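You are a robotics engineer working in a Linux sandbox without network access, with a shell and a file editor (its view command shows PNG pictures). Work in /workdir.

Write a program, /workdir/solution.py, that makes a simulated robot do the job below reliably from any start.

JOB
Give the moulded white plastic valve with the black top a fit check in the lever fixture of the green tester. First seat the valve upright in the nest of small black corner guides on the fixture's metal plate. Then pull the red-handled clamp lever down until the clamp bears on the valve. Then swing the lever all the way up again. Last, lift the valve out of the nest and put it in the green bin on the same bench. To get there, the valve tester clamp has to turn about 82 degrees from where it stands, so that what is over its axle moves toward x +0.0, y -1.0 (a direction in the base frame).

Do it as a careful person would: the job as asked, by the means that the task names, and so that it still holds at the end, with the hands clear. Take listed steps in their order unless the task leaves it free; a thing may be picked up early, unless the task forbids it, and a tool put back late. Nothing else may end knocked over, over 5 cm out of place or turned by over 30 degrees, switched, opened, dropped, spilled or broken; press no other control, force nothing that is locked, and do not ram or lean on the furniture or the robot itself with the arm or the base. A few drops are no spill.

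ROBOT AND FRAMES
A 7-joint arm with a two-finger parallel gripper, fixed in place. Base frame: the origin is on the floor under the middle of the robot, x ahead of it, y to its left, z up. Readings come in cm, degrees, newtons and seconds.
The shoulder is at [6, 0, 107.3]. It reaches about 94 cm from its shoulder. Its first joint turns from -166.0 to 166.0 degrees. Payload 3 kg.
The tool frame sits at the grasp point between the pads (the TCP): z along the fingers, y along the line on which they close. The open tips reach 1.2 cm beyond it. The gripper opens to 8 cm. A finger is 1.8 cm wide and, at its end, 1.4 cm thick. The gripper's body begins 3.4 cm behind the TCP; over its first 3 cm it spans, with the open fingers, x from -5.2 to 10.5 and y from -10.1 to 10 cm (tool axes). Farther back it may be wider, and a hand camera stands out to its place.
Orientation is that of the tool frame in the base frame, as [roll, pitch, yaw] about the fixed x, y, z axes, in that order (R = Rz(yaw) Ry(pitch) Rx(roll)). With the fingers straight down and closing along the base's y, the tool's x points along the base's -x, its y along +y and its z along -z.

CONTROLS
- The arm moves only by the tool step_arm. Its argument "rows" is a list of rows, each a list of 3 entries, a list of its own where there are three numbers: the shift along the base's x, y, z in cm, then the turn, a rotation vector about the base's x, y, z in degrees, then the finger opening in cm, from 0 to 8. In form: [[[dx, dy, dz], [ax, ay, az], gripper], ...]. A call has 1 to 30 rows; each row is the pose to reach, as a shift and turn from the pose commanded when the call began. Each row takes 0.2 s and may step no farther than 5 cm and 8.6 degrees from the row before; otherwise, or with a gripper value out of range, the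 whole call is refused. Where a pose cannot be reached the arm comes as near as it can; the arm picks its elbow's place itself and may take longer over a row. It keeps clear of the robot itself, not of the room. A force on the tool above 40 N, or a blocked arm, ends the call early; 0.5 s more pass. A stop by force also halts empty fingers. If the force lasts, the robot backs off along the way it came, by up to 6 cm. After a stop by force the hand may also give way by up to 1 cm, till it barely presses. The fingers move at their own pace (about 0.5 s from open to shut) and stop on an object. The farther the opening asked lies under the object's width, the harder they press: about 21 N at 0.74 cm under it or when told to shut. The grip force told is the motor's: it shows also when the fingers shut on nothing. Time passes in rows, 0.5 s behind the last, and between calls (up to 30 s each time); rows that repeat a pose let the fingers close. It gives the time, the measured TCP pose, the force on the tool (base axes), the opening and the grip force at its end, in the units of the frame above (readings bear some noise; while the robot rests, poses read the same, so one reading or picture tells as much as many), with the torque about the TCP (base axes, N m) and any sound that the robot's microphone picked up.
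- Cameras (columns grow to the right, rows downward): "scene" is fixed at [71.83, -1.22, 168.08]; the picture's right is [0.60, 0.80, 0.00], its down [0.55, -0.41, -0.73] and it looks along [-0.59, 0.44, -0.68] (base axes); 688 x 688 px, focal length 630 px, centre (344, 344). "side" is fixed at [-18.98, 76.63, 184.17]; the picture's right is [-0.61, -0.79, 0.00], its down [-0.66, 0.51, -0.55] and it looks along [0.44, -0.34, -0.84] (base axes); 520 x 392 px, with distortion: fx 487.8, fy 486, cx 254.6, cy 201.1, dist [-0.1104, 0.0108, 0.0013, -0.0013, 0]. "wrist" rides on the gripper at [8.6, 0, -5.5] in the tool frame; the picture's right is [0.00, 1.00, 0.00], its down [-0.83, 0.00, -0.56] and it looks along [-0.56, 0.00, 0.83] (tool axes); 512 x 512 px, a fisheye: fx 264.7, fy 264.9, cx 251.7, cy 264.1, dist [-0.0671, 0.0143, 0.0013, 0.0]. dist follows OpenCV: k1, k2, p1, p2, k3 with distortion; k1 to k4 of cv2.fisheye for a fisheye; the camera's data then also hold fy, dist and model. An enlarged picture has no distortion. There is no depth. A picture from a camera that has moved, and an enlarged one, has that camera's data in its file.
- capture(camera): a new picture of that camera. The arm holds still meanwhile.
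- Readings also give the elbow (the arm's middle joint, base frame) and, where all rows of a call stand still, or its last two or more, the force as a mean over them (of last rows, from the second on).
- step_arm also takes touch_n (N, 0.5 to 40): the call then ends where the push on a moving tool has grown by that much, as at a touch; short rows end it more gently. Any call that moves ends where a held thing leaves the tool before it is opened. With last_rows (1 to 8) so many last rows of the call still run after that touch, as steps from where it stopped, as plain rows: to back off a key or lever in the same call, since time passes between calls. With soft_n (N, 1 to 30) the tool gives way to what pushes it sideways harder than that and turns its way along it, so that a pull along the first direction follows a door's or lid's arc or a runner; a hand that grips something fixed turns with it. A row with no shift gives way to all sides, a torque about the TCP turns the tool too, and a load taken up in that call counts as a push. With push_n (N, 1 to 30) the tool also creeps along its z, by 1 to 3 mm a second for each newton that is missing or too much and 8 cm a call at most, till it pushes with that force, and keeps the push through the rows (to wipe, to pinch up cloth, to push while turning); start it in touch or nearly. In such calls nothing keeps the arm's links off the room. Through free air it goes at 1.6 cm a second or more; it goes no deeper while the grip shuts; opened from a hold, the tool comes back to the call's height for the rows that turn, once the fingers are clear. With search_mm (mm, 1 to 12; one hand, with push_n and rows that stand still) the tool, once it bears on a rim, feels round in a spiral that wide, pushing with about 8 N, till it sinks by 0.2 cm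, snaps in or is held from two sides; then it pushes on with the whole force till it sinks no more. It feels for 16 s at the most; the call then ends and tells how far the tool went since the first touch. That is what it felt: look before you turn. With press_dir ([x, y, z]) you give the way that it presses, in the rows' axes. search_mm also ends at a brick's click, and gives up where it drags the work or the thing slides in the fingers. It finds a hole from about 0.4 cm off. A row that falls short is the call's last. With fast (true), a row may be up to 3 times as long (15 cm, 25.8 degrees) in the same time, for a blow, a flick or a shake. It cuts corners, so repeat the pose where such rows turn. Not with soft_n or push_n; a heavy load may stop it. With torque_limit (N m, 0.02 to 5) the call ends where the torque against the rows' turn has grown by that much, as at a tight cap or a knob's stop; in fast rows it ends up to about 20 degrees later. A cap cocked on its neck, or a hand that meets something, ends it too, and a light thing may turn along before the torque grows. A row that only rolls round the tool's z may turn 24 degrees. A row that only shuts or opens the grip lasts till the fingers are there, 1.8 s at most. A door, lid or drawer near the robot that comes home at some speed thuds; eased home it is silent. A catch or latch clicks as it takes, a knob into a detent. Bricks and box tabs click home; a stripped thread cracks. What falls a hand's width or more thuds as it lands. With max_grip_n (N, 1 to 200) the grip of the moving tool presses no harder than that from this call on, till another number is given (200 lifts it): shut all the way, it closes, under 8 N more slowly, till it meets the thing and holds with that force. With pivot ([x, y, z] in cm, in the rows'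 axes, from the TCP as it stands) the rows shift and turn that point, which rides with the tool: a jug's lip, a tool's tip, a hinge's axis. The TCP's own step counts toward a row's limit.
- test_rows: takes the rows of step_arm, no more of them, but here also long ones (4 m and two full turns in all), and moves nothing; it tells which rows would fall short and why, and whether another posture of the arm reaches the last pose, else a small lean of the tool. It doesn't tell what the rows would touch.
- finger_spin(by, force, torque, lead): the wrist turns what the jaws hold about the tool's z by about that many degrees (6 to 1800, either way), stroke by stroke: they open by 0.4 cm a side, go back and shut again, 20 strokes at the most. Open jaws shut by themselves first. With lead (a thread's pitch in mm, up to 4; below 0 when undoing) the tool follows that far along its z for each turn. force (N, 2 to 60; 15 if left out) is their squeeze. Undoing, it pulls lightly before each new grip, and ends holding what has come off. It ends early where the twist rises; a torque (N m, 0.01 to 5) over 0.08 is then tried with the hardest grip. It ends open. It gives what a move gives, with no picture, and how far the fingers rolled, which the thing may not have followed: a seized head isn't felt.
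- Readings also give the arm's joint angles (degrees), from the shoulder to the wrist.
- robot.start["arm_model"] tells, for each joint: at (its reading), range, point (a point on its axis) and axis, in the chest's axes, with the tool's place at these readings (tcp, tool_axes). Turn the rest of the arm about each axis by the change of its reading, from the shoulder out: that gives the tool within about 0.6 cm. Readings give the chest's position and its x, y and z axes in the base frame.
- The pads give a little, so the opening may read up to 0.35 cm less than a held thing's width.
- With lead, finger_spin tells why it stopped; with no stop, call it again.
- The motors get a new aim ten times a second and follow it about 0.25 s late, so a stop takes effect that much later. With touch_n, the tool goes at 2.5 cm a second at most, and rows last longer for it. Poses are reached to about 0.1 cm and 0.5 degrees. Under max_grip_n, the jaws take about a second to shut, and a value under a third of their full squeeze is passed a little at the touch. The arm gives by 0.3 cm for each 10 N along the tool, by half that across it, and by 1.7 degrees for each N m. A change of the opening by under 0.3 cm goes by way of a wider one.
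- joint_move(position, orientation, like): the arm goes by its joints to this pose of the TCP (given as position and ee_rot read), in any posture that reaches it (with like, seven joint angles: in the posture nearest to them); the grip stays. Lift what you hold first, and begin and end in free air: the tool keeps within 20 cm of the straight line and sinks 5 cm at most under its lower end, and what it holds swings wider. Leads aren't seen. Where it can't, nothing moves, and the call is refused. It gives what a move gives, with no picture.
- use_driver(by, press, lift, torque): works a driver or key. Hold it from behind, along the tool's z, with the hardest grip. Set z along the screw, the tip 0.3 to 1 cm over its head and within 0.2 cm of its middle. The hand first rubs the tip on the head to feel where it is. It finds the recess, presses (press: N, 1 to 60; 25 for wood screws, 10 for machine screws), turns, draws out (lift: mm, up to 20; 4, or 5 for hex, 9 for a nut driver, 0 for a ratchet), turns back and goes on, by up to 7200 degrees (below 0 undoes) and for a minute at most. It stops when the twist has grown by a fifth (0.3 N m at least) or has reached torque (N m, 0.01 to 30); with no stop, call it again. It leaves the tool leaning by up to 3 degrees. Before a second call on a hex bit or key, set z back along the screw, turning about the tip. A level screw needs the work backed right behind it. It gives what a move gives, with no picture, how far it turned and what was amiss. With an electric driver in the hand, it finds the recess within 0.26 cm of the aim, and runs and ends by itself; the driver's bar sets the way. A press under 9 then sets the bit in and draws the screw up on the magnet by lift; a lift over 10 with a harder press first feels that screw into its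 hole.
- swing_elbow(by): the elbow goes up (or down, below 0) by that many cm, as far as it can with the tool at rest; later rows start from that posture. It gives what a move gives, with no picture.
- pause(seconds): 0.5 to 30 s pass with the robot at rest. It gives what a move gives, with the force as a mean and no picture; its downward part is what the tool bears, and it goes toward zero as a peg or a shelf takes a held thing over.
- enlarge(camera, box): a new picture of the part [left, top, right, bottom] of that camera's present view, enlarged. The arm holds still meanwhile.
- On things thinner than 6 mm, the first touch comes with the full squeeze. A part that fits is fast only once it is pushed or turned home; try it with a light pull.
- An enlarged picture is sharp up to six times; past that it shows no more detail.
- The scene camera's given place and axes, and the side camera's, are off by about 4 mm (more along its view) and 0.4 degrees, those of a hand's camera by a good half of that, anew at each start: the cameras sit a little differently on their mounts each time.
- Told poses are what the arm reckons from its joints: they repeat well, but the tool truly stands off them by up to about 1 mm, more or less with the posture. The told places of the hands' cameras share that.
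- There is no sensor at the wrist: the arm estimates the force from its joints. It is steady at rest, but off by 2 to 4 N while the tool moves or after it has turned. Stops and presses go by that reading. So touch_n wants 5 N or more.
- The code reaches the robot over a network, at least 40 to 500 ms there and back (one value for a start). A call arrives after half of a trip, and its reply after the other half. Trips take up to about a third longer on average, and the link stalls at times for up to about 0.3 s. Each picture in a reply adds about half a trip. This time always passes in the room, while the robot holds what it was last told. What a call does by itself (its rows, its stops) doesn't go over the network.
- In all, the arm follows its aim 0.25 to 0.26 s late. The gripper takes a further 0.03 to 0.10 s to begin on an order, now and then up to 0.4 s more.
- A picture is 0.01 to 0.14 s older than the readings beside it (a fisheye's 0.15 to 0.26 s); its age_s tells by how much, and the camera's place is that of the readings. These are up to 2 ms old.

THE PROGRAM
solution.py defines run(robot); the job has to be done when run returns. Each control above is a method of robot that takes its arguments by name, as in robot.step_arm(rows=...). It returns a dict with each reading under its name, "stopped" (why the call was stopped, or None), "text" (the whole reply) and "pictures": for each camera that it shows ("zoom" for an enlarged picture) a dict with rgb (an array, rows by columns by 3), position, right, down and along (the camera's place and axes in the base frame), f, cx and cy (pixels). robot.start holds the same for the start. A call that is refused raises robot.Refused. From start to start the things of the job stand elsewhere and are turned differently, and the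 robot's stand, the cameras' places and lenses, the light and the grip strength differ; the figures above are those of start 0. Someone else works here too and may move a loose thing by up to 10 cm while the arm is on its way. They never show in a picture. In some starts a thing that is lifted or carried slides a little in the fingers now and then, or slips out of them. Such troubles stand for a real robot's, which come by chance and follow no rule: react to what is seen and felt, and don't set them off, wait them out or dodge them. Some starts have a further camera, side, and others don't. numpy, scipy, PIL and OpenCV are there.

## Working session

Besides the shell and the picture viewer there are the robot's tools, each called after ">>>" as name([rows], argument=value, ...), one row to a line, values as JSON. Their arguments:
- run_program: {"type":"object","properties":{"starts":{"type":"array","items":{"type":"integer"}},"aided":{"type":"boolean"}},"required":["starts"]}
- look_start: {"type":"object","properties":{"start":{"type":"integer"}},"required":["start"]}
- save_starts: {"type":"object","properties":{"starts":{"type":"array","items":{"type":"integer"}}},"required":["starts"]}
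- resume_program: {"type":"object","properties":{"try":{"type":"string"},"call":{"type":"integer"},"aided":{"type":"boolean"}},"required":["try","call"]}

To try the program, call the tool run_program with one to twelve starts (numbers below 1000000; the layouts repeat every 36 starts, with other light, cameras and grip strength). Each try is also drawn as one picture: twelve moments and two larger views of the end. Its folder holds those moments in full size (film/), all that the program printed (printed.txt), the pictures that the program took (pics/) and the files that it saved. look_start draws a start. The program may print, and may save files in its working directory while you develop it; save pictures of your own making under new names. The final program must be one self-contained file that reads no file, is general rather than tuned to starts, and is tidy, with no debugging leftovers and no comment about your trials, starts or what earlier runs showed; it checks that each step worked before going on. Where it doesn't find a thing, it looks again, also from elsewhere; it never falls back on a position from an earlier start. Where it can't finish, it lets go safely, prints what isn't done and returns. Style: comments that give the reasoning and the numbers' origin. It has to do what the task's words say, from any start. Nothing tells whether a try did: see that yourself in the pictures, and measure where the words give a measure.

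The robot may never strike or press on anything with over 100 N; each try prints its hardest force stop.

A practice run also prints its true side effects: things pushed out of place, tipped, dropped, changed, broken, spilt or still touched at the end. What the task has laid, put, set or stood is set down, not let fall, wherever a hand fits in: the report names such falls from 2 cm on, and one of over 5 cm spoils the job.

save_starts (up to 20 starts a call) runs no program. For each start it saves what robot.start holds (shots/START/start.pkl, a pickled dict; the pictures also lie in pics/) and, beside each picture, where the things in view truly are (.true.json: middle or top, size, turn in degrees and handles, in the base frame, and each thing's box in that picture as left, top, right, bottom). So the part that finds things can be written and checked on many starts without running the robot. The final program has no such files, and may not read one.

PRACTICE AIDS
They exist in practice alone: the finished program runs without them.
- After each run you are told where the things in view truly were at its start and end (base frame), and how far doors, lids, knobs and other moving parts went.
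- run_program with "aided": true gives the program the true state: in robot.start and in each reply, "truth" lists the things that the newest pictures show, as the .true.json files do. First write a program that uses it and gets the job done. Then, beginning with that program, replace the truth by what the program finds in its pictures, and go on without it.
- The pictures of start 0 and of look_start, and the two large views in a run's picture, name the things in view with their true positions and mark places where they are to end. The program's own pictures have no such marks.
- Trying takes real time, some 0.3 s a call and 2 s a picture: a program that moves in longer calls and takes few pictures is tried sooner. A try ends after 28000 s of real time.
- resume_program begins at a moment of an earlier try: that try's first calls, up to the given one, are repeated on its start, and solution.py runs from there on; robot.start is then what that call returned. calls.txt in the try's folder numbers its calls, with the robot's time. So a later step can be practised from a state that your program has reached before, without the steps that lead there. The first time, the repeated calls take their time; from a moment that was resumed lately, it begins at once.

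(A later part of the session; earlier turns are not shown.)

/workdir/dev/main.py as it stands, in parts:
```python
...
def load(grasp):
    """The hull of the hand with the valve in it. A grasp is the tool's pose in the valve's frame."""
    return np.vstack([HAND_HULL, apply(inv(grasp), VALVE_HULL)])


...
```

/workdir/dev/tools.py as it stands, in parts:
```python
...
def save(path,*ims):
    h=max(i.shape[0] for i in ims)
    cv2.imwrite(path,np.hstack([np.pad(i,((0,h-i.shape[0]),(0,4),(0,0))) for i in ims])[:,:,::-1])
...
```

>>> run_program(starts=[257888,923387,264987,206429,207189,352046,380783,245430,646884,810417,748934,252388])

```text
start 257888: the program ran to its end; ended at 250 s after 130 calls; force stops 0; side effects: none; picture: runs/044_start257888/film.png
truly, at the start (base frame, cm): solenoid valve middle [20.6, 35.7, 88.3], turned -16.0 degrees; valve tester nest top [20.0, 63.0, 87.0], turned 0.0 degrees; valve tester clamp middle [20.0, 69.5, 106.8], turned to 85.0 degrees (shut -3.0, open 85.0); parts bin middle [42.4, 41.2, 88.0], turned -85.0 degrees
truly, at the end (base frame, cm): solenoid valve middle [42.1, 41.0, 88.6], turned 155.0 degrees; valve tester nest top [20.0, 63.0, 87.0], turned 0.0 degrees; valve tester clamp middle [20.0, 69.5, 106.8], turned to 85.0 degrees (shut -3.0, open 85.0); parts bin middle [42.4, 41.2, 88.0], turned -85.0 degrees; valve tester start button middle [52.3, 55.4, 95.0], slid to -0.0 (shut 0.0, open 0.4); valve tester air dial middle [44.5, 54.9, 95.0], turned to 0.0 degrees (shut 0.0, open 120.0); valve tester power switch middle [36.7, 54.9, 95.0], turned to 90.0 degrees (shut 0.0, open 90.0); valve tester right sealing cup middle [27.0, 63.0, 88.7], slid to -0.0 (shut 0.0,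 open 2.6)
truly, parts that move: valve tester clamp turns from -3 (shut) to 85 (open) degrees: 85 at the start, -0.7 to 85 on the way, 85 at the end; valve tester power switch turns from 0 (shut) to 90 (open) degrees: 90 at the start, 90 to 90 on the way, 90 at the end; valve tester air dial turns from 0 (shut) to 120 (open) degrees: 0 at the start, 0 to 0 on the way, 0 at the end; valve tester start button slides from 0 (shut) to 4 (open) mm: -0 at the start, -0 to -0 on the way, -0 at the end; valve tester right sealing cup slides from 0 (shut) to 26 (open) mm: -0 at the start, -0 to -0 on the way, -0 at the end; valve tester left sealing cup slides from 0 (shut) to 26 (open) mm: -0 at the start, -0 to -0 on the way, -0 at the end; valve bench top drawer slides from 0 (shut) to 382 (open) mm: 0 at the start, 0 to 0 on the way, 0 at the end; valve bench middle drawer slides from 0 (shut) to 382 (open) mm: 0 at the start, 0 to 0 on the way, 0 at the end

start 923387: the program ran to its end; ended at 176 s after 101 calls; force stops 0; side effects: none; picture: runs/044_start923387/film.png
truly, at the start (base frame, cm): solenoid valve middle [11.0, 45.9, 88.3], turned 113.0 degrees; valve tester nest top [44.6, 58.7, 87.0], turned -45.0 degrees; valve tester clamp middle [49.1, 63.2, 106.8], turned to 85.0 degrees (shut -3.0, open 85.0); parts bin middle [32.5, 35.7, 88.0], turned -32.0 degrees
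truly, at the end (base frame, cm): solenoid valve middle [32.1, 35.5, 88.6], turned 148.0 degrees; valve tester nest top [44.6, 58.7, 87.0], turned -45.0 degrees; valve tester clamp middle [49.1, 63.2, 106.8], turned to 85.0 degrees (shut -3.0, open 85.0); parts bin middle [32.5, 35.7, 88.0], turned -32.0 degrees; valve tester power switch middle [50.6, 41.1, 95.0], turned to 90.0 degrees (shut 0.0, open 90.0); valve tester air dial middle [56.2, 35.6, 95.0], turned to 0.0 degrees (shut 0.0, open 120.0); valve tester start button middle [62.0, 30.5, 95.0], slid to -0.0 (shut 0.0, open 0.4); valve tester right sealing cup middle [49.5, 53.7, 88.7], slid to -0.0 (shut 0.0, open 2.6); hose cuff middle [14.5, 53.4, 87.7], turned 45.0 degrees; valve tester left sealing cup middle [39.6, 63.6, 88.7], slid to -0.0 (shut 0.0, open 2.6)
truly, parts that move: valve tester clamp turns from -3 (shut) to 85 (open) degrees: 85 at the start, -0.7 to 85 on the way, 85 at the end; valve tester power switch turns from 0 (shut) to 90 (open) degrees: 90 at the start, 90 to 90 on the way, 90 at the end; valve tester air dial turns from 0 (shut) to 120 (open) degrees: 0 at the start, 0 to 0 on the way, 0 at the end; valve tester right sealing cup slides from 0 (shut) to 26 (open) mm: -0 at the start, -0 to -0 on the way, -0 at the end; valve tester left sealing cup slides from 0 (shut) to 26 (open) mm: -0 at the start, -0 to -0 on the way, -0 at the end; valve tester start button slides from 0 (shut) to 4 (open) mm: -0 at the start, -0 to -0 on the way, -0 at the end; valve bench top drawer slides from 0 (shut) to 382 (open) mm: 0 at the start, 0 to 0 on the way, 0 at the end; valve bench middle drawer slides from 0 (shut) to 382 (open) mm: 0 at the start, 0 to 0 on the way, 0 at the end

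start 264987: the program ran to its end; ended at 185 s after 108 calls; force stops 0; side effects: none; picture: runs/044_start264987/film.png
truly, at the start (base frame, cm): solenoid valve middle [45.5, 6.6, 88.3], turned 74.0 degrees; valve tester nest top [65.8, 30.4, 87.0], turned -45.0 degrees; valve tester clamp middle [70.3, 35.0, 106.8], turned to 85.0 degrees (shut -3.0, open 85.0); parts bin middle [78.6, -16.8, 88.0], turned 140.0 degrees
truly, at the end (base frame, cm): solenoid valve middle [78.2, -16.6, 88.6], turned 80.0 degrees; valve tester nest top [65.8, 30.4, 87.0], turned -45.0 degrees; valve tester clamp middle [70.3, 35.0, 106.8], turned to 85.0 degrees (shut -3.0, open 85.0); parts bin middle [78.6, -16.8, 88.0], turned 140.0 degrees; valve tester start button middle [83.2, 2.2, 95.0], slid to -0.0 (shut 0.0, open 0.4); valve tester air dial middle [77.4, 7.4, 95.0], turned to 0.0 degrees (shut 0.0, open 120.0); valve tester power switch middle [71.8, 12.9, 95.0], turned to 90.0 degrees (shut 0.0, open 90.0); valve tester right sealing cup middle [70.7, 25.5, 88.7], slid to -0.0 (shut 0.0, open 2.6)
truly, parts that move: valve tester clamp turns from -3 (shut) to 85 (open) degrees: 85 at the start, -0.7 to 85 on the way, 85 at the end; valve tester power switch turns from 0 (shut) to 90 (open) degrees: 90 at the start, 90 to 90 on the way, 90 at the end; valve tester air dial turns from 0 (shut) to 120 (open) degrees: 0 at the start, 0 to 0 on the way, 0 at the end; valve tester right sealing cup slides from 0 (shut) to 26 (open) mm: -0 at the start, -0 to -0 on the way, -0 at the end; valve tester start button slides from 0 (shut) to 4 (open) mm: -0 at the start, -0 to -0 on the way, -0 at the end; valve tester left sealing cup slides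 from 0 (shut) to 26 (open) mm: -0 at the start, -0 to -0 on the way, -0 at the end; valve bench top drawer slides from 0 (shut) to 382 (open) mm: 0 at the start, 0 to 0 on the way, 0 at the end; valve bench middle drawer slides from 0 (shut) to 382 (open) mm: 0 at the start, 0 to 0 on the way, 0 at the end

start 206429: the program ran to its end; ended at 189 s after 103 calls; force stops 0; side effects: none; picture: runs/044_start206429/film.png
truly, at the start (base frame, cm): solenoid valve middle [39.3, 17.0, 88.3], turned 119.0 degrees; valve tester nest top [73.0, 20.0, 87.0], turned -90.0 degrees; valve tester clamp middle [79.5, 20.0, 106.8], turned to 85.0 degrees (shut -3.0, open 85.0); parts bin middle [50.0, -8.4, 88.0], turned 85.0 degrees
truly, at the end (base frame, cm): solenoid valve middle [50.0, -8.5, 88.6], turned 85.0 degrees; valve tester nest top [73.0, 20.0, 87.0], turned -90.0 degrees; valve tester clamp middle [79.5, 20.0, 106.8], turned to 85.0 degrees (shut -3.0, open 85.0); parts bin middle [50.0, -8.4, 88.0], turned 85.0 degrees; valve tester start button middle [65.4, -12.3, 95.0], slid to -0.0 (shut 0.0, open 0.4); valve tester air dial middle [64.9, -4.5, 95.0], turned to 0.0 degrees (shut 0.0, open 120.0); valve tester power switch middle [64.9, 3.3, 95.0], turned to 90.0 degrees (shut 0.0, open 90.0)
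truly, parts that move: valve tester clamp turns from -3 (shut) to 85 (open) degrees: 85 at the start, -0.7 to 85 on the way, 85 at the end; valve tester power switch turns from 0 (shut) to 90 (open) degrees: 90 at the start, 90 to 90 on the way, 90 at the end; valve tester air dial turns from 0 (shut) to 120 (open) degrees: 0 at the start, 0 to 0 on the way, 0 at the end; valve tester start button slides from 0 (shut) to 4 (open) mm: -0 at the start, -0 to -0 on the way, -0 at the end; valve tester left sealing cup slides from 0 (shut) to 26 (open) mm: -0 at the start, -0 to -0 on the way, -0 at the end; valve tester right sealing cup slides from 0 (shut) to 26 (open) mm: -0 at the start, -0 to -0 on the way, -0 at the end; valve bench top drawer slides from 0 (shut) to 382 (open) mm: 0 at the start, 0 to 0 on the way, 0 at the end; valve bench middle drawer slides from 0 (shut) to 382 (open) mm: 0 at the start, 0 to 0 on the way, 0 at the end

start 207189: the program ran to its end; ended at 207 s after 106 calls; force stops 0; side effects: none; picture: runs/044_start207189/film.png
truly, at the start (base frame, cm): solenoid valve middle [41.8, -9.2, 88.3], turned 119.0 degrees; valve tester nest top [63.0, -20.0, 87.0], turned -90.0 degrees; valve tester clamp middle [69.5, -20.0, 106.8], turned to 85.0 degrees (shut -3.0, open 85.0); parts bin middle [32.8, -54.6, 88.0], turned 177.0 degrees
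truly, at the end (base frame, cm): solenoid valve middle [32.5, -54.4, 88.6], turned 53.0 degrees; valve tester nest top [63.0, -20.0, 87.0], turned -90.0 degrees; valve tester clamp middle [69.5, -20.0, 106.8], turned to 85.0 degrees (shut -3.0, open 85.0); parts bin middle [32.8, -54.6, 88.0], turned 178.0 degrees; valve tester start button middle [55.4, -52.3, 95.0], slid to -0.0 (shut 0.0, open 0.4); valve tester air dial middle [54.9, -44.5, 95.0], turned to 0.0 degrees (shut 0.0, open 120.0); valve tester power switch middle [54.9, -36.7, 95.0], turned to 90.0 degrees (shut 0.0, open 90.0); valve tester right sealing cup middle [63.0, -27.0, 88.7], slid to -0.0 (shut 0.0, open 2.6)
truly, parts that move: valve tester clamp turns from -3 (shut) to 85 (open) degrees: 85 at the start, -0.7 to 85 on the way, 85 at the end; valve tester power switch turns from 0 (shut) to 90 (open) degrees: 90 at the start, 90 to 90 on the way, 90 at the end; valve tester air dial turns from 0 (shut) to 120 (open) degrees: 0 at the start, 0 to 0 on the way, 0 at the end; valve tester start button slides from 0 (shut) to 4 (open) mm: -0 at the start, -0 to -0 on the way, -0 at the end; valve tester right sealing cup slides from 0 (shut) to 26 (open) mm: -0 at the start, -0 to -0 on the way, -0 at the end; valve tester left sealing cup slides from 0 (shut) to 26 (open) mm: -0 at the start, -0 to -0 on the way, -0 at the end; valve bench top drawer slides from 0 (shut) to 382 (open) mm: 0 at the start, 0 to 0 on the way, 0 at the end; valve bench middle drawer slides from 0 (shut) to 382 (open) mm: 0 at the start, 0 to 0 on the way, 0 at the end

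start 352046: the program ran to its end; ended at 170 s after 98 calls; force stops 0; side effects: none; picture: runs/044_start352046/film.png
truly, at the start (base frame, cm): solenoid valve middle [43.4, 21.1, 88.3], turned -126.0 degrees; valve tester nest top [58.7, 37.5, 87.0], turned -45.0 degrees; valve tester clamp middle [63.3, 42.0, 106.8], turned to 85.0 degrees (shut -3.0, open 85.0); parts bin middle [49.8, 9.2, 88.0], turned 150.0 degrees; water strainer middle [81.7, 41.5, 148.5], turned -48.0 degrees; parts bin middle [73.0, 59.2, 149.2], turned -46.0 degrees
truly, at the end (base frame, cm): solenoid valve middle [50.0, 9.0, 88.6], turned -90.0 degrees; valve tester nest top [58.7, 37.5, 87.0], turned -45.0 degrees; valve tester clamp middle [63.3, 42.0, 106.8], turned to 85.0 degrees (shut -3.0, open 85.0); parts bin middle [49.8, 9.2, 88.0], turned 150.0 degrees; valve tester power switch middle [64.8, 19.9, 95.0], turned to 90.0 degrees (shut 0.0, open 90.0); valve tester air dial middle [70.3, 14.4, 95.0], turned to 0.0 degrees (shut 0.0, open 120.0); valve tester start button middle [76.2, 9.3, 95.0], slid to -0.0 (shut 0.0, open 0.4); valve tester right sealing cup middle [63.6, 32.5, 88.7], slid to -0.0 (shut 0.0, open 2.6); hose cuff middle [28.6, 27.2, 87.7], turned 45.0 degrees; valve tester left sealing cup middle [53.8, 42.4, 88.7], slid to -0.0 (shut 0.0, open 2.6)
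truly, parts that move: valve tester clamp turns from -3 (shut) to 85 (open) degrees: 85 at the start, -0.7 to 85 on the way, 85 at the end; valve tester power switch turns from 0 (shut) to 90 (open) degrees: 90 at the start, 90 to 90 on the way, 90 at the end; valve tester air dial turns from 0 (shut) to 120 (open) degrees: 0 at the start, 0 to 0 on the way, 0 at the end; valve tester right sealing cup slides from 0 (shut) to 26 (open) mm: -0 at the start, -0 to -0 on the way, -0 at the end; valve tester start button slides from 0 (shut) to 4 (open) mm: -0 at the start, -0 to -0 on the way, -0 at the end; valve tester left sealing cup slides from 0 (shut) to 26 (open) mm: -0 at the start, -0 to -0 on the way, -0 at the end; valve bench top drawer slides from 0 (shut) to 382 (open) mm: 0 at the start, 0 to 0 on the way, 0 at the end; valve bench middle drawer slides from 0 (shut) to 382 (open) mm: 0 at the start, 0 to 0 on the way, 0 at the end

start 380783: the program ran to its end; ended at 221 s after 110 calls; force stops 0; side effects: none; picture: runs/044_start380783/film.png
truly, at the start (base frame, cm): solenoid valve middle [28.7, 32.9, 88.3], turned 174.0 degrees; valve tester nest top [20.0, 68.0, 87.0], turned 0.0 degrees; valve tester clamp middle [20.0, 74.5, 106.8], turned to 85.0 degrees (shut -3.0, open 85.0); parts bin middle [53.0, 42.2, 88.0], turned -72.0 degrees; hose cuff middle [14.8, 43.0, 87.7], turned 90.0 degrees; valve tester power switch middle [36.7, 59.9, 95.0], turned to 90.0 degrees (shut 0.0, open 90.0); valve tester left sealing cup middle [13.0, 68.0, 88.7], slid to -0.0 (shut 0.0, open 2.6)
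truly, at the end (base frame, cm): solenoid valve middle [52.7, 41.8, 88.6], turned 168.0 degrees; valve tester nest top [20.0, 68.0, 87.0], turned 0.0 degrees; valve tester clamp middle [20.0, 74.5, 106.8], turned to 85.0 degrees (shut -3.0, open 85.0); parts bin middle [53.0, 42.2, 88.0], turned -72.0 degrees; valve tester start button middle [52.3, 60.4, 95.0], slid to -0.0 (shut 0.0, open 0.4); valve tester air dial middle [44.5, 59.9, 95.0], turned to 0.0 degrees (shut 0.0, open 120.0); valve tester power switch middle [36.7, 59.9, 95.0], turned to 90.0 degrees (shut 0.0, open 90.0); valve tester right sealing cup middle [27.0, 68.0, 88.7], slid to -0.0 (shut 0.0, open 2.6)
truly, parts that move: valve tester clamp turns from -3 (shut) to 85 (open) degrees: 85 at the start, -0.7 to 85 on the way, 85 at the end; valve tester power switch turns from 0 (shut) to 90 (open) degrees: 90 at the start, 90 to 90 on the way, 90 at the end; valve tester left sealing cup slides from 0 (shut) to 26 (open) mm: -0 at the start, -0 to -0 on the way, -0 at the end; valve tester air dial turns from 0 (shut) to 120 (open) degrees: 0 at the start, 0 to 0 on the way, 0 at the end; valve tester start button slides from 0 (shut) to 4 (open) mm: -0 at the start, -0 to -0 on the way, -0 at the end; valve tester right sealing cup slides from 0 (shut) to 26 (open) mm: -0 at the start, -0 to -0 on the way, -0 at the end; valve bench top drawer slides from 0 (shut) to 382 (open) mm: 0 at the start, 0 to 0 on the way, 0 at the end; valve bench middle drawer slides from 0 (shut) to 382 (open) mm: 0 at the start, 0 to 0 on the way, 0 at the end

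start 245430: the program ran to its end; ended at 174 s after 91 calls; force stops 0; side effects: none; picture: runs/044_start245430/film.png
truly, at the start (base frame, cm): solenoid valve middle [9.7, 38.9, 88.3], turned -122.0 degrees; valve tester nest top [20.0, 63.0, 87.0], turned 0.0 degrees; valve tester clamp middle [20.0, 69.5, 106.8], turned to 85.0 degrees (shut -3.0, open 85.0); parts bin middle [37.7, 36.7, 88.0], turned 164.0 degrees; valve tester power switch middle [36.7, 54.9, 95.0], turned to 90.0 degrees (shut 0.0, open 90.0); valve tester air dial middle [44.5, 54.9, 95.0], turned to 0.0 degrees (shut 0.0, open 120.0); water strainer middle [33.4, 82.2, 148.5], turned -3.0 degrees; valve tester start button middle [52.3, 55.4, 95.0], slid to -0.0 (shut 0.0, open 0.4)
truly, at the end (base frame, cm): solenoid valve middle [37.3, 36.7, 88.6], turned 164.0 degrees; valve tester nest top [20.0, 63.0, 87.0], turned 0.0 degrees; valve tester clamp middle [20.0, 69.5, 106.8], turned to 85.0 degrees (shut -3.0, open 85.0); parts bin middle [37.7, 36.7, 88.0], turned 164.0 degrees; valve tester power switch middle [36.7, 54.9, 95.0], turned to 90.0 degrees (shut 0.0, open 90.0); valve tester air dial middle [44.5, 54.9, 95.0], turned to 0.0 degrees (shut 0.0, open 120.0); valve tester start button middle [52.3, 55.4, 95.0], slid to -0.0 (shut 0.0, open 0.4); valve tester right sealing cup middle [27.0, 63.0, 88.7], slid to -0.0 (shut 0.0, open 2.6); valve tester left sealing cup middle [13.0, 63.0, 88.7], slid to -0.0 (shut 0.0, open 2.6); hose cuff middle [2.6, 38.0, 87.7], turned 90.0 degrees
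truly, parts that move: valve tester clamp turns from -3 (shut) to 85 (open) degrees: 85 at the start, -0.7 to 85 on the way, 85 at the end; valve tester power switch turns from 0 (shut) to 90 (open) degrees: 90 at the start, 90 to 90 on the way, 90 at the end; valve tester air dial turns from 0 (shut) to 120 (open) degrees: 0 at the start, 0 to 0 on the way, 0 at the end; valve tester start button slides from 0 (shut) to 4 (open) mm: -0 at the start, -0 to -0 on the way, -0 at the end; valve tester right sealing cup slides from 0 (shut) to 26 (open) mm: -0 at the start, -0 to -0 on the way, -0 at the end; valve tester left sealing cup slides from 0 (shut) to 26 (open) mm: -0 at the start, -0 to -0 on the way, -0 at the end; valve bench top drawer slides from 0 (shut) to 382 (open) mm: 0 at the start, 0 to 0 on the way, 0 at the end; valve bench middle drawer slides from 0 (shut) to 382 (open) mm: 0 at the start, 0 to 0 on the way, 0 at the end

start 646884: the program ran to its end; ended at 197 s after 102 calls; force stops 0; side effects: none; picture: runs/044_start646884/film.png
truly, at the start (base frame, cm): solenoid valve middle [19.6, 35.3, 88.3], turned -67.0 degrees; valve tester nest top [20.0, 68.0, 87.0], turned 0.0 degrees; valve tester clamp middle [20.0, 74.5, 106.8], turned to 85.0 degrees (shut -3.0, open 85.0); parts bin middle [44.5, 46.1, 88.0], turned -47.0 degrees; valve tester power switch middle [36.7, 59.9, 95.0], turned to 90.0 degrees (shut 0.0, open 90.0); valve tester air dial middle [44.5, 59.9, 95.0], turned to 0.0 degrees (shut 0.0, open 120.0)
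truly, at the end (base frame, cm): solenoid valve middle [43.9, 46.1, 88.6], turned -46.0 degrees; valve tester nest top [20.0, 68.0, 87.0], turned 0.0 degrees; valve tester clamp middle [20.0, 74.5, 106.8], turned to 85.0 degrees (shut -3.0, open 85.0); parts bin middle [44.5, 46.1, 88.0], turned -47.0 degrees; valve tester start button middle [52.3, 60.4, 95.0], slid to -0.0 (shut 0.0, open 0.4); valve tester air dial middle [44.5, 59.9, 95.0], turned to 0.0 degrees (shut 0.0, open 120.0); valve tester power switch middle [36.7, 59.9, 95.0], turned to 90.0 degrees (shut 0.0, open 90.0); valve tester right sealing cup middle [27.0, 68.0, 88.7], slid to -0.0 (shut 0.0, open 2.6)
truly, parts that move: valve tester clamp turns from -3 (shut) to 85 (open) degrees: 85 at the start, -0.7 to 85 on the way, 85 at the end; valve tester power switch turns from 0 (shut) to 90 (open) degrees: 90 at the start, 90 to 90 on the way, 90 at the end; valve tester air dial turns from 0 (shut) to 120 (open) degrees: 0 at the start, 0 to 0 on the way, 0 at the end; valve tester start button slides from 0 (shut) to 4 (open) mm: -0 at the start, -0 to -0 on the way, -0 at the end; valve tester right sealing cup slides from 0 (shut) to 26 (open) mm: -0 at the start, -0 to -0 on the way, -0 at the end; valve tester left sealing cup slides from 0 (shut) to 26 (open) mm: -0 at the start, -0 to -0 on the way, -0 at the end; valve bench top drawer slides from 0 (shut) to 382 (open) mm: 0 at the start, 0 to 0 on the way, 0 at the end; valve bench middle drawer slides from 0 (shut) to 382 (open) mm: 0 at the start, 0 to 0 on the way, 0 at the end

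start 810417: the program ran to its end; ended at 179 s after 101 calls; force stops 0; side effects: none; picture: runs/044_start810417/film.png
truly, at the start (base frame, cm): solenoid valve middle [7.6, 29.4, 88.3], turned 117.0 degrees; valve tester nest top [25.0, 63.0, 87.0], turned 0.0 degrees; valve tester clamp middle [25.0, 69.5, 106.8], turned to 85.0 degrees (shut -3.0, open 85.0); parts bin middle [43.8, 38.4, 88.0], turned 110.0 degrees
truly, at the end (base frame, cm): solenoid valve middle [43.8, 38.2, 88.6], turned -10.0 degrees; valve tester nest top [25.0, 63.0, 87.0], turned 0.0 degrees; valve tester clamp middle [25.0, 69.5, 106.8], turned to 85.0 degrees (shut -3.0, open 85.0); parts bin middle [43.8, 38.4, 88.0], turned 110.0 degrees; valve tester power switch middle [41.7, 54.9, 95.0], turned to 90.0 degrees (shut 0.0, open 90.0); valve tester air dial middle [49.5, 54.9, 95.0], turned to 0.0 degrees (shut 0.0, open 120.0); valve tester start button middle [57.3, 55.4, 95.0], slid to -0.0 (shut 0.0, open 0.4); valve tester right sealing cup middle [32.0, 63.0, 88.7], slid to -0.0 (shut 0.0, open 2.6); valve tester left sealing cup middle [18.0, 63.0, 88.7], slid to -0.0 (shut 0.0, open 2.6); hose cuff middle [6.8, 38.0, 87.7], turned 90.0 degrees
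truly, parts that move: valve tester clamp turns from -3 (shut) to 85 (open) degrees: 85 at the start, -0.7 to 85 on the way, 85 at the end; valve tester power switch turns from 0 (shut) to 90 (open) degrees: 90 at the start, 90 to 90 on the way, 90 at the end; valve tester air dial turns from 0 (shut) to 120 (open) degrees: 0 at the start, 0 to 0 on the way, 0 at the end; valve tester start button slides from 0 (shut) to 4 (open) mm: -0 at the start, -0 to -0 on the way, -0 at the end; valve tester right sealing cup slides from 0 (shut) to 26 (open) mm: -0 at the start, -0 to -0 on the way, -0 at the end; valve tester left sealing cup slides from 0 (shut) to 26 (open) mm: -0 at the start, -0 to -0 on the way, -0 at the end; valve bench top drawer slides from 0 (shut) to 382 (open) mm: 0 at the start, 0 to 0 on the way, 0 at the end; valve bench middle drawer slides from 0 (shut) to 382 (open) mm: 0 at the start, 0 to 0 on the way, 0 at the end

start 748934: the program ran to its end; ended at 442 s after 315 calls; force stops 1, the hardest at 48 N; side effects: none; picture: runs/044_start748934/film.png
truly, at the start (base frame, cm): solenoid valve middle [14.6, 30.1, 88.3], turned -129.0 degrees; valve tester nest top [20.0, 63.0, 87.0], turned 0.0 degrees; valve tester clamp middle [20.0, 69.5, 106.8], turned to 85.0 degrees (shut -3.0, open 85.0); parts bin middle [68.9, 45.9, 88.0], turned 150.0 degrees
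truly, at the end (base frame, cm): solenoid valve middle [68.8, 46.2, 88.6], turned -91.0 degrees; valve tester nest top [20.0, 63.0, 87.0], turned 0.0 degrees; valve tester clamp middle [20.0, 69.5, 106.8], turned to 85.0 degrees (shut -3.0, open 85.0); parts bin middle [68.9, 45.9, 88.0], turned 150.0 degrees; valve tester start button middle [52.3, 55.4, 95.0], slid to -0.0 (shut 0.0, open 0.4); valve tester air dial middle [44.5, 54.9, 95.0], turned to 0.0 degrees (shut 0.0, open 120.0); valve tester power switch middle [36.7, 54.9, 95.0], turned to 90.0 degrees (shut 0.0, open 90.0)
truly, parts that move: valve tester clamp turns from -3 (shut) to 85 (open) degrees: 85 at the start, -0.7 to 85 on the way, 85 at the end; valve tester power switch turns from 0 (shut) to 90 (open) degrees: 90 at the start, 90 to 90 on the way, 90 at the end; valve tester air dial turns from 0 (shut) to 120 (open) degrees: 0 at the start, 0 to 0 on the way, 0 at the end; valve tester start button slides from 0 (shut) to 4 (open) mm: -0 at the start, -0 to -0 on the way, -0 at the end; valve tester right sealing cup slides from 0 (shut) to 26 (open) mm: -0 at the start, -0 to -0 on the way, -0 at the end; valve tester left sealing cup slides from 0 (shut) to 26 (open) mm: -0 at the start, -0 to -0 on the way, -0 at the end; valve bench top drawer slides from 0 (shut) to 382 (open) mm: 0 at the start, 0 to 0 on the way, 0 at the end; valve bench middle drawer slides from 0 (shut) to 382 (open) mm: 0 at the start, 0 to 0 on the way, 0 at the end

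start 252388: the program ran to its end; ended at 200 s after 111 calls; force stops 0; side effects: none; picture: runs/044_start252388/film.png
truly, at the start (base frame, cm): solenoid valve middle [37.1, 21.6, 88.3], turned -5.0 degrees; valve tester nest top [58.7, 30.4, 87.0], turned -45.0 degrees; valve tester clamp middle [63.3, 35.0, 106.8], turned to 85.0 degrees (shut -3.0, open 85.0); parts bin middle [46.2, 2.2, 88.0], turned -52.0 degrees
truly, at the end (base frame, cm): solenoid valve middle [46.9, 3.6, 88.6], turned -52.0 degrees; valve tester nest top [58.7, 30.4, 87.0], turned -45.0 degrees; valve tester clamp middle [63.3, 35.0, 106.8], turned to 85.0 degrees (shut -3.0, open 85.0); parts bin middle [46.2, 2.2, 88.0], turned -52.0 degrees; valve tester power switch middle [64.8, 12.9, 95.0], turned to 90.0 degrees (shut 0.0, open 90.0); valve tester air dial middle [70.3, 7.3, 95.0], turned to 0.0 degrees (shut 0.0, open 120.0); valve tester start button middle [76.2, 2.2, 95.0], slid to -0.0 (shut 0.0, open 0.4); valve tester left sealing cup middle [53.8, 35.3, 88.7], slid to -0.0 (shut 0.0, open 2.6); hose cuff middle [28.9, 24.9, 87.7], turned 45.0 degrees
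truly, parts that move: valve tester clamp turns from -3 (shut) to 85 (open) degrees: 85 at the start, -0.7 to 85 on the way, 85 at the end; valve tester power switch turns from 0 (shut) to 90 (open) degrees: 90 at the start, 90 to 90 on the way, 90 at the end; valve tester left sealing cup slides from 0 (shut) to 26 (open) mm: -0 at the start, -0 to -0 on the way, -0 at the end; valve tester air dial turns from 0 (shut) to 120 (open) degrees: 0 at the start, 0 to 0 on the way, 0 at the end; valve tester start button slides from 0 (shut) to 4 (open) mm: -0 at the start, -0 to -0 on the way, -0 at the end; valve tester right sealing cup slides from 0 (shut) to 26 (open) mm: -0 at the start, -0 to -0 on the way, -0 at the end; valve bench top drawer slides from 0 (shut) to 382 (open) mm: 0 at the start, 0 to 0 on the way, 0 at the end; valve bench middle drawer slides from 0 (shut) to 382 (open) mm: 0 at the start, 0 to 0 on the way, 0 at the end
```

View /workdir/runs/044_start748934/film.png

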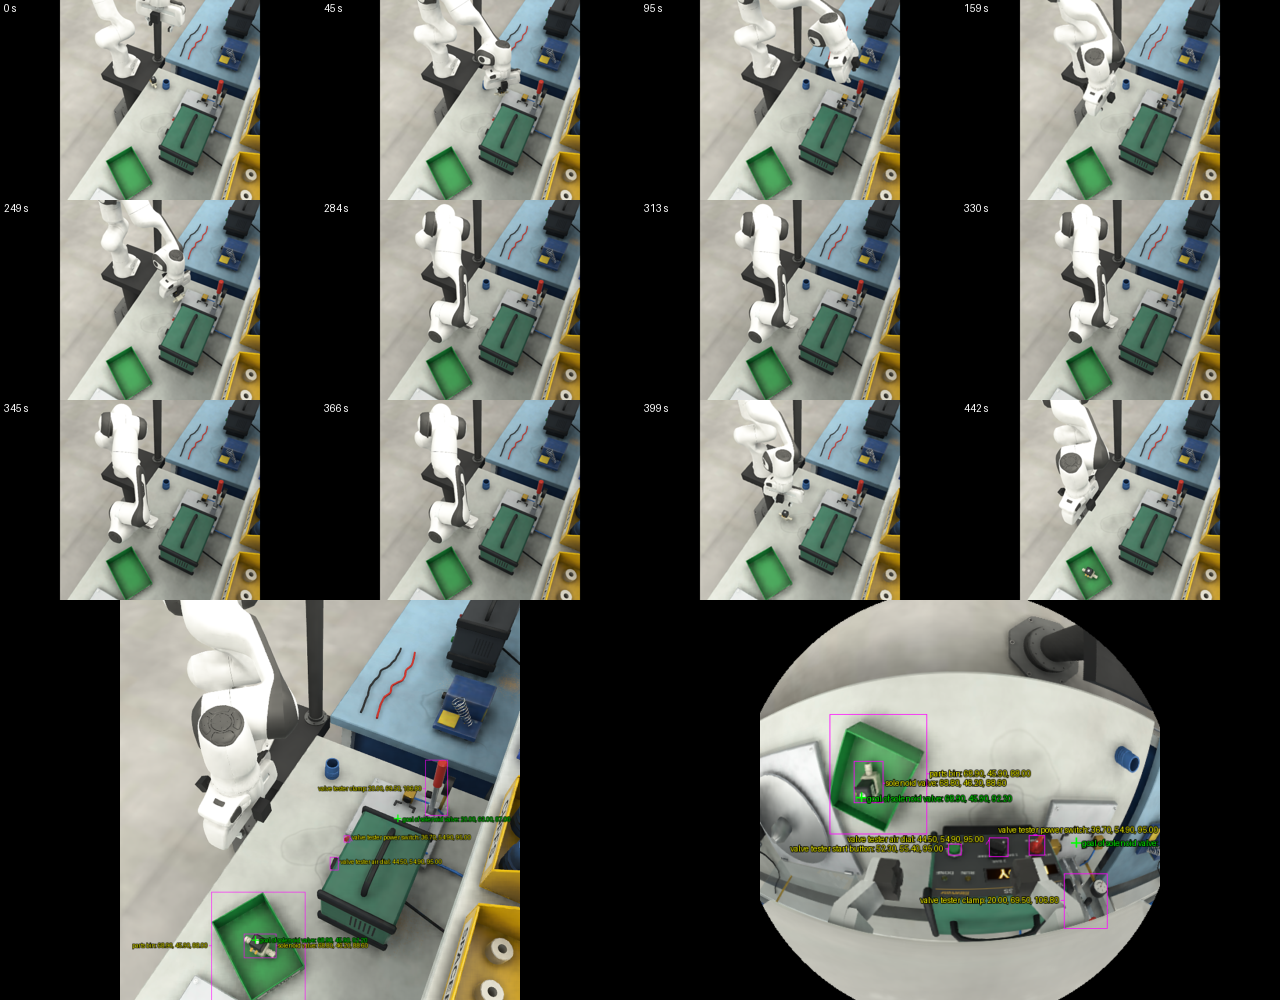

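```bash
cd /workdir && awk '{k=$4; if (k=="test_rows") {n++; next} if (n) printf "(t x%d) ", n; n=0; printf "%s@%d:%s ", $1, $2, substr(k,1,3)}' runs/044_start748934/calls.txt; echo; ls runs/044_start748934/film runs/044_start748934/pics | grep png | tr '\n' ' '
```

```text
(t x1) 2@8:ste 3@8:cap 4@8:enl 5@13:ste 6@13:enl 7@19:ste 8@19:cap 9@20:enl (t x1) 11@26:ste 12@29:ste 13@29:enl 14@34:ste 15@35:ste 16@36:ste (t x1) 18@39:ste 19@39:cap 20@40:cap (t x1) 22@44:ste 23@44:cap 24@44:cap (t x1) 26@50:ste 27@51:ste 28@52:ste 29@57:ste 30@58:ste 31@60:joi 32@60:cap 33@61:enl (t x1) 35@68:ste 36@69:ste 37@69:enl 38@74:ste 39@75:ste 40@77:ste (t x1) 42@78:ste 43@78:cap 44@79:cap (t x1) 46@82:ste 47@84:ste 48@85:ste 49@86:ste 50@89:ste 51@89:enl 52@94:ste 53@94:cap 54@95:cap 55@100:ste 56@102:ste 57@105:ste 58@108:ste 59@111:ste 60@114:ste 61@116:ste 62@117:ste 63@119:ste 64@119:ste 65@120:ste 66@121:ste 67@123:pau 68@126:ste 69@129:ste 70@132:ste 71@135:ste 72@138:ste 73@139:ste 74@140:ste 75@140:ste 76@141:ste 77@142:ste 78@144:pau 79@145:ste 80@147:ste 81@147:cap 82@147:cap 83@152:ste 84@152:enl 85@158:ste 86@161:ste 87@161:cap (t x1) 89@167:ste 90@170:ste 91@171:enl 92@176:ste 93@177:ste 94@178:ste (t x1) 96@181:ste 97@182:ste 98@183:ste 99@188:ste 100@189:joi 101@189:cap 102@190:enl (t x2) 105@197:ste 106@202:ste 107@208:ste 108@208:enl 109@212:ste 110@212:ste 111@214:ste 112@219:ste 113@224:ste 114@227:ste 115@229:joi 116@229:cap 117@230:enl (t x1) 119@238:ste 120@238:enl 121@243:ste 122@244:ste 123@245:ste (t x1) 125@248:ste 126@248:cap 127@249:cap (t x1) 129@253:ste 130@253:cap 131@254:cap (t x1) 133@258:ste 134@258:cap 135@259:cap (t x1) 137@263:ste 138@263:cap 139@264:cap (t x1) 141@267:ste 142@267:cap 143@268:cap (t x1) 145@272:ste 146@272:cap 147@272:cap (t x1) 149@275:ste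 150@276:ste 151@276:cap 152@276:cap (t x1) 154@280:ste 155@280:cap 156@280:cap (t x1) 158@283:ste 159@283:cap 160@284:cap (t x1) 162@286:ste 163@287:ste 164@287:cap 165@288:cap (t x1) 167@290:ste 168@291:ste 169@291:cap 170@292:cap (t x1) 172@294:ste 173@295:ste 174@295:cap 175@296:cap (t x1) 177@299:ste 178@300:ste 179@300:cap 180@300:cap (t x1) 182@303:ste 183@304:ste 184@304:cap 185@304:cap (t x1) 187@307:ste 188@308:ste 189@308:cap 190@308:cap (t x1) 192@311:ste 193@312:ste 194@312:cap 195@312:cap (t x1) 197@315:ste 198@316:ste 199@316:cap 200@317:cap (t x1) 202@319:ste 203@320:ste 204@321:cap 205@321:cap (t x1) 207@324:ste 208@325:ste 209@325:cap 210@325:cap (t x1) 212@328:ste 213@329:ste 214@329:cap 215@329:cap (t x1) 217@332:ste 218@333:ste 219@333:cap 220@333:cap (t x1) 222@336:ste 223@337:ste 224@337:cap 225@337:cap (t x1) 227@340:ste 228@341:ste 229@341:cap 230@341:cap (t x1) 232@344:ste 233@345:ste 234@345:cap 235@345:cap (t x1) 237@348:ste 238@349:ste 239@349:cap 240@349:cap (t x1) 242@352:ste 243@353:ste 244@353:cap 245@353:cap (t x1) 247@356:ste 248@357:ste 249@357:cap 250@357:cap (t x1) 252@360:ste 253@361:ste 254@361:cap 255@361:cap (t x1) 257@364:ste 258@365:ste 259@365:cap 260@365:cap (t x1) 262@368:ste 263@369:ste 264@369:cap 265@369:cap (t x1) 267@372:ste 268@373:ste 269@373:cap 270@373:cap (t x1) 272@376:ste 273@377:ste 274@377:cap 275@378:cap 276@380:ste 277@381:ste 278@382:ste 279@387:ste 280@391:ste 281@392:joi 282@392:cap (t x1) 284@399:ste 285@400:ste 286@400:enl (t x1) 288@404:ste 289@404:enl 290@409:ste 291@411:ste 292@412:ste (t x1) 294@415:ste 295@415:cap 296@415:cap (t x1) 298@420:ste 299@420:cap 300@420:cap (t x1) 302@425:ste 303@425:cap 304@425:cap (t x1) 306@429:ste 307@430:ste 308@431:ste 309@433:ste 310@438:ste 311@439:ste 312@441:joi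 313@441:cap 314@441:cap 315@442:enl 
00_0s.png 01_45s.png 02_95s.png 03_159s.png 04_249s.png 05_284s.png 06_313s.png 07_330s.png 08_345s.png 09_366s.png 10_399s.png 11_442s.png 000_scene.png 000_side.png 000_wrist.png 004_wrist.png 005_zoom.png 008_zoom.png 011_wrist.png 012_zoom.png 017_zoom.png 025_wrist.png 026_scene.png 029_wrist.png 030_scene.png 040_wrist.png 041_zoom.png 047_zoom.png 054_wrist.png 055_scene.png 063_zoom.png 066_wrist.png 067_scene.png 101_wrist.png 102_scene.png 104_zoom.png 108_wrist.png 113_zoom.png 125_wrist.png 126_zoom.png 133_zoom.png 143_wrist.png 144_zoom.png 147_zoom.png 154_wrist.png 155_scene.png 158_wrist.png 159_scene.png 162_wrist.png 163_scene.png 166_wrist.png 167_scene.png 170_wrist.png 171_scene.png 174_wrist.png 175_scene.png 179_wrist.png 180_scene.png 183_wrist.png 184_scene.png 187_wrist.png 188_scene.png 192_wrist.png 193_scene.png 197_wrist.png 198_scene.png 202_wrist.png 203_scene.png 207_wrist.png 208_scene.png 212_wrist.png 213_scene.png 217_wrist.png 218_scene.png 222_wrist.png 223_scene.png 227_wrist.png 228_scene.png 232_wrist.png 233_scene.png 237_wrist.png 238_scene.png 242_wrist.png 243_scene.png 247_wrist.png 248_scene.png 252_wrist.png 253_scene.png 257_wrist.png 258_scene.png 262_wrist.png 263_scene.png 267_wrist.png 268_scene.png 272_wrist.png 273_scene.png 277_wrist.png 278_scene.png 282_wrist.png 283_scene.png 287_wrist.png 288_scene.png 292_wrist.png 293_scene.png 297_wrist.png 298_scene.png 302_wrist.png 303_scene.png 310_wrist.png 315_zoom.png 318_zoom.png 324_wrist.png 325_scene.png 328_wrist.png 329_scene.png 332_wrist.png 333_scene.png 342_wrist.png 343_wrist.png 344_zoom.png 
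```

```bash
cd /workdir && python - <<'EOF'
from PIL import Image, ImageDraw
import json, numpy as np
d='runs/044_start748934/pics/'
names=['113_zoom','125_wrist','126_zoom','133_zoom','143_wrist','147_zoom','174_wrist','175_scene','187_wrist','188_scene','302_wrist','310_wrist']
S=Image.new('RGB',(4*340,3*340))
for i,n in enumerate(names):
    im=Image.open(d+n+'.png').convert('RGB').resize((340,340)); ImageDraw.Draw(im).text((4,4),n,fill=(255,255,0)); S.paste(im,(i%4*340,i//4*340))
S.save('/tmp/v.png')
for n in ['113_zoom','133_zoom','147_zoom','154_wrist','170_wrist','174_wrist','179_wrist','183_wrist','187_wrist','192_wrist','197_wrist','297_wrist','302_wrist']:
    j=json.load(open(d+n+'.json')); p,r,dn,a=[np.array(j[k]) for k in('position','right','down','along')]
    z=-.56*dn+.83*a; x=-.83*dn-.56*a
    print(n,'cam',p.round(1),*(['tcp',(p-8.6*x+5.5*z).round(1),'z',z.round(2),'y',r.round(2)] if 'wrist' in n else []))
EOF
```

```text
113_zoom cam [ 19.9  51.9 101.9]
133_zoom cam [ 19.3  45.5 102.7]
147_zoom cam [17.3 40.4 97.3]
154_wrist cam [15.2 38.9 97.5] tcp [19.  47.  92.6] z [ 0.02  0.06 -1.  ] y [-0.9   0.43  0.01]
170_wrist cam [ 33.   37.1 102.5] tcp [31.5 37.1 92.4] z [-0.91  0.   -0.41] y [0. 1. 0.]
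174_wrist cam [ 40.   37.1 102.5] tcp [38.5 37.1 92.4] z [-0.91  0.   -0.41] y [0. 1. 0.]
179_wrist cam [ 40.1  37.  102.3] tcp [38.6 37.1 92.2] z [-0.91  0.   -0.41] y [0. 1. 0.]
183_wrist cam [ 38.   37.  102.3] tcp [37.6 37.1 92.1] z [-0.87  0.01 -0.5 ] y [0.   1.   0.01]
187_wrist cam [ 38.   37.1 102.3] tcp [37.5 37.1 92.1] z [-0.87  0.   -0.5 ] y [0. 1. 0.]
192_wrist cam [ 38.   37.  102.3] tcp [37.5 37.1 92.1] z [-0.87  0.01 -0.5 ] y [0.   1.   0.01]
197_wrist cam [ 38.   37.  102.2] tcp [37.5 37.1 92. ] z [-0.87  0.   -0.5 ] y [0.   1.   0.01]
297_wrist cam [ 38.   37.1 102.2] tcp [37.5 37.2 92. ] z [-0.87  0.01 -0.5 ] y [0.   1.   0.01]
302_wrist cam [ 38.   37.1 102.2] tcp [37.5 37.2 92. ] z [-0.87  0.01 -0.5 ] y [0.   1.   0.01]
```

View /tmp/v.png

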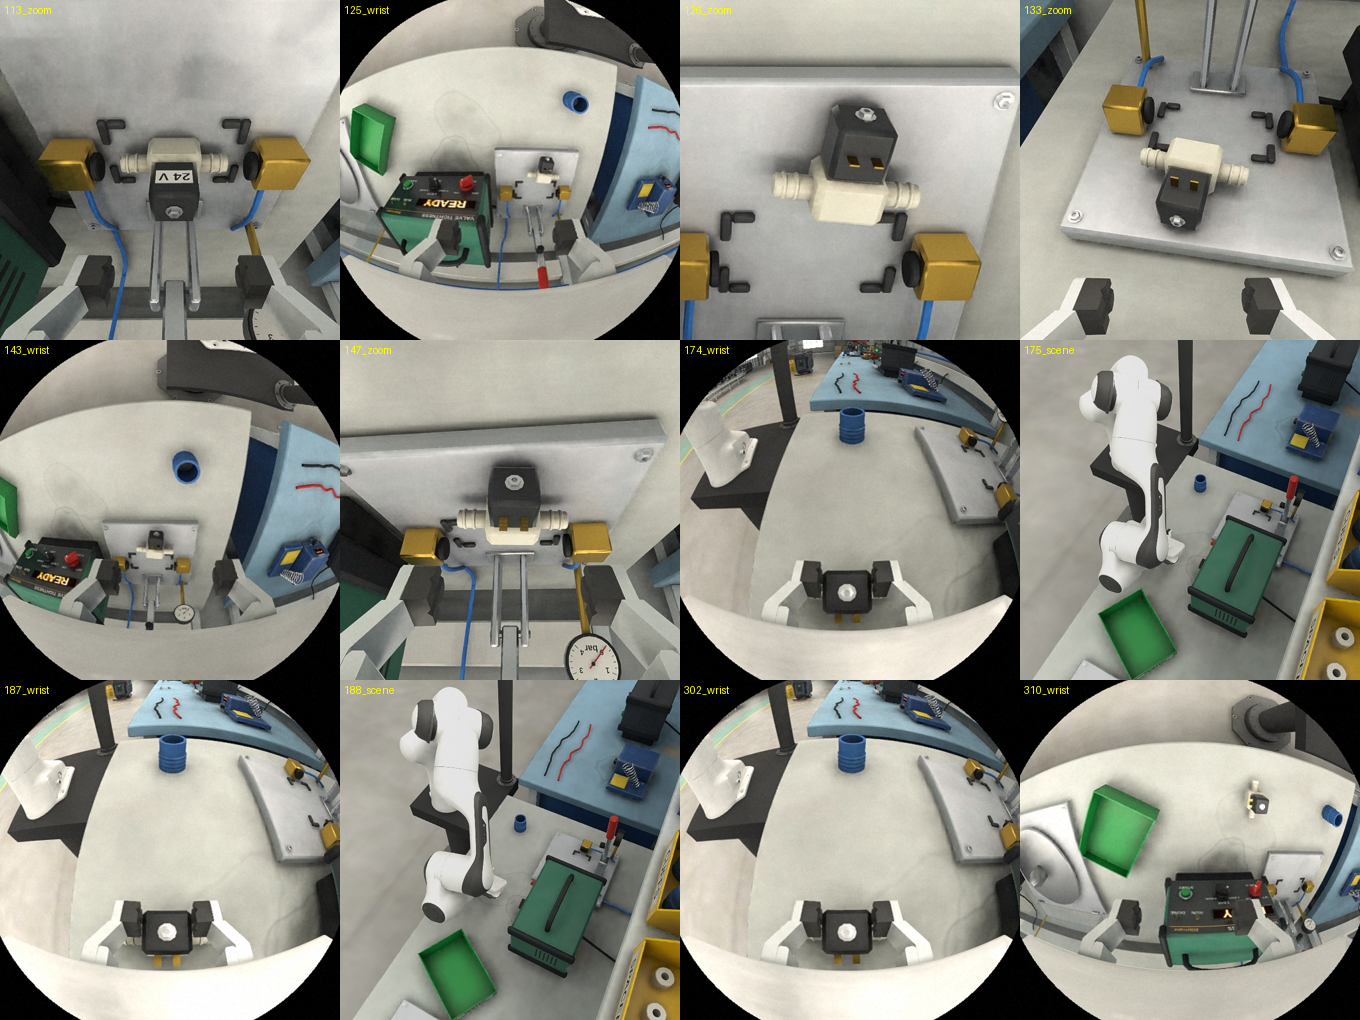

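```bash
cd /workdir && cp solution.py dev/final_v1.py && cat > solution.py <<'EOF'
def run(robot):
    print(robot.start["text"][:900])
    print([t for t in robot.pause(seconds=0.5).get("truth", []) if "valve" == t["name"][-5:]])
EOF
```

```text
(no output)
```

>>> resume_program(try="044_start748934", call=109)

```text
start 748934: the program ran to its end; ended at 213 s after 1 calls; force stops 0; side effects: none; picture: runs/045_start748934/film.png
truly, at the start (base frame, cm): solenoid valve middle [14.6, 30.1, 88.3], turned -129.0 degrees; valve tester nest top [20.0, 63.0, 87.0], turned 0.0 degrees; valve tester clamp middle [20.0, 69.5, 106.8], turned to 85.0 degrees (shut -3.0, open 85.0); parts bin middle [68.9, 45.9, 88.0], turned 150.0 degrees
truly, at the end (base frame, cm): solenoid valve middle [18.5, 55.2, 88.7], turned -6.0 degrees; valve tester nest top [20.0, 63.0, 87.0], turned 0.0 degrees; valve tester clamp middle [20.0, 69.5, 106.8], turned to 85.0 degrees (shut -3.0, open 85.0); parts bin middle [68.9, 45.9, 88.0], turned 150.0 degrees; hose cuff middle [12.8, 38.0, 87.7], turned 90.0 degrees; valve tester left sealing cup middle [13.0, 63.0, 88.7], slid to -0.0 (shut 0.0, open 2.6); valve tester right sealing cup middle [27.0, 63.0, 88.7], slid to -0.0 (shut 0.0, open 2.6); valve tester power switch middle [36.7, 54.9, 95.0], turned to 90.0 degrees (shut 0.0, open 90.0); valve tester air dial middle [44.5, 54.9, 95.0], turned to 0.0 degrees (shut 0.0, open 120.0); valve bench top drawer middle [31.0, 47.3, 67.3], slid to 0.0 (shut 0.0, open 38.2); valve tester start button middle [52.3, 55.4, 95.0], slid to -0.0 (shut 0.0, open 0.4); valve bench middle drawer middle [31.0, 47.3, 54.8], slid to 0.0 (shut 0.0, open 38.2)
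truly, parts that move: valve tester clamp turns from -3 (shut) to 85 (open) degrees: 85 at the start, -0.7 to 85 on the way, 85 at the end; valve tester power switch turns from 0 (shut) to 90 (open) degrees: 90 at the start, 90 to 90 on the way, 90 at the end; valve tester air dial turns from 0 (shut) to 120 (open) degrees: 0 at the start, 0 to 0 on the way, 0 at the end; valve tester start button slides from 0 (shut) to 4 (open) mm: -0 at the start, -0 to -0 on the way, -0 at the end; valve tester right sealing cup slides from 0 (shut) to 26 (open) mm: -0 at the start, -0 to -0 on the way, -0 at the end; valve tester left sealing cup slides from 0 (shut) to 26 (open) mm: -0 at the start, -0 to -0 on the way, -0 at the end; valve bench top drawer slides from 0 (shut) to 382 (open) mm: 0 at the start, 0 to 0 on the way, 0 at the end; valve bench middle drawer slides from 0 (shut) to 382 (open) mm: 0 at the start, 0 to 0 on the way, 0 at the end
clock: 212.1
position: [18.88, 49.84, 90.75]
ee_rot: [179.8, -62.1, 100.1]
contact_force: [-0.3, -0.4, -0.8]
wrist_torque: [0.02, -0.05, -0.16]
width: 6.02
grip_force: 0.1
joint angles: [156.2, -83.9, -108.0, 139.2, -149.0, 18.7, -124.7]
elbow: [38.19, -5.58, 108.1]
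joints allow a turn about the tool's z of: [260.0, -110.0]
the forearm leant on something, up to 19 N
chest position: [-0.01, -0.01, 107.3]
chest axes: [[1.0, 0.0, 0.0], [0.0, 1.0, 0.0], [0.0, 0.0, 1.0]]
stops so far: 1
stopped in row 6: the arm was blocked; the commanded pose is now the measured one
[]
```

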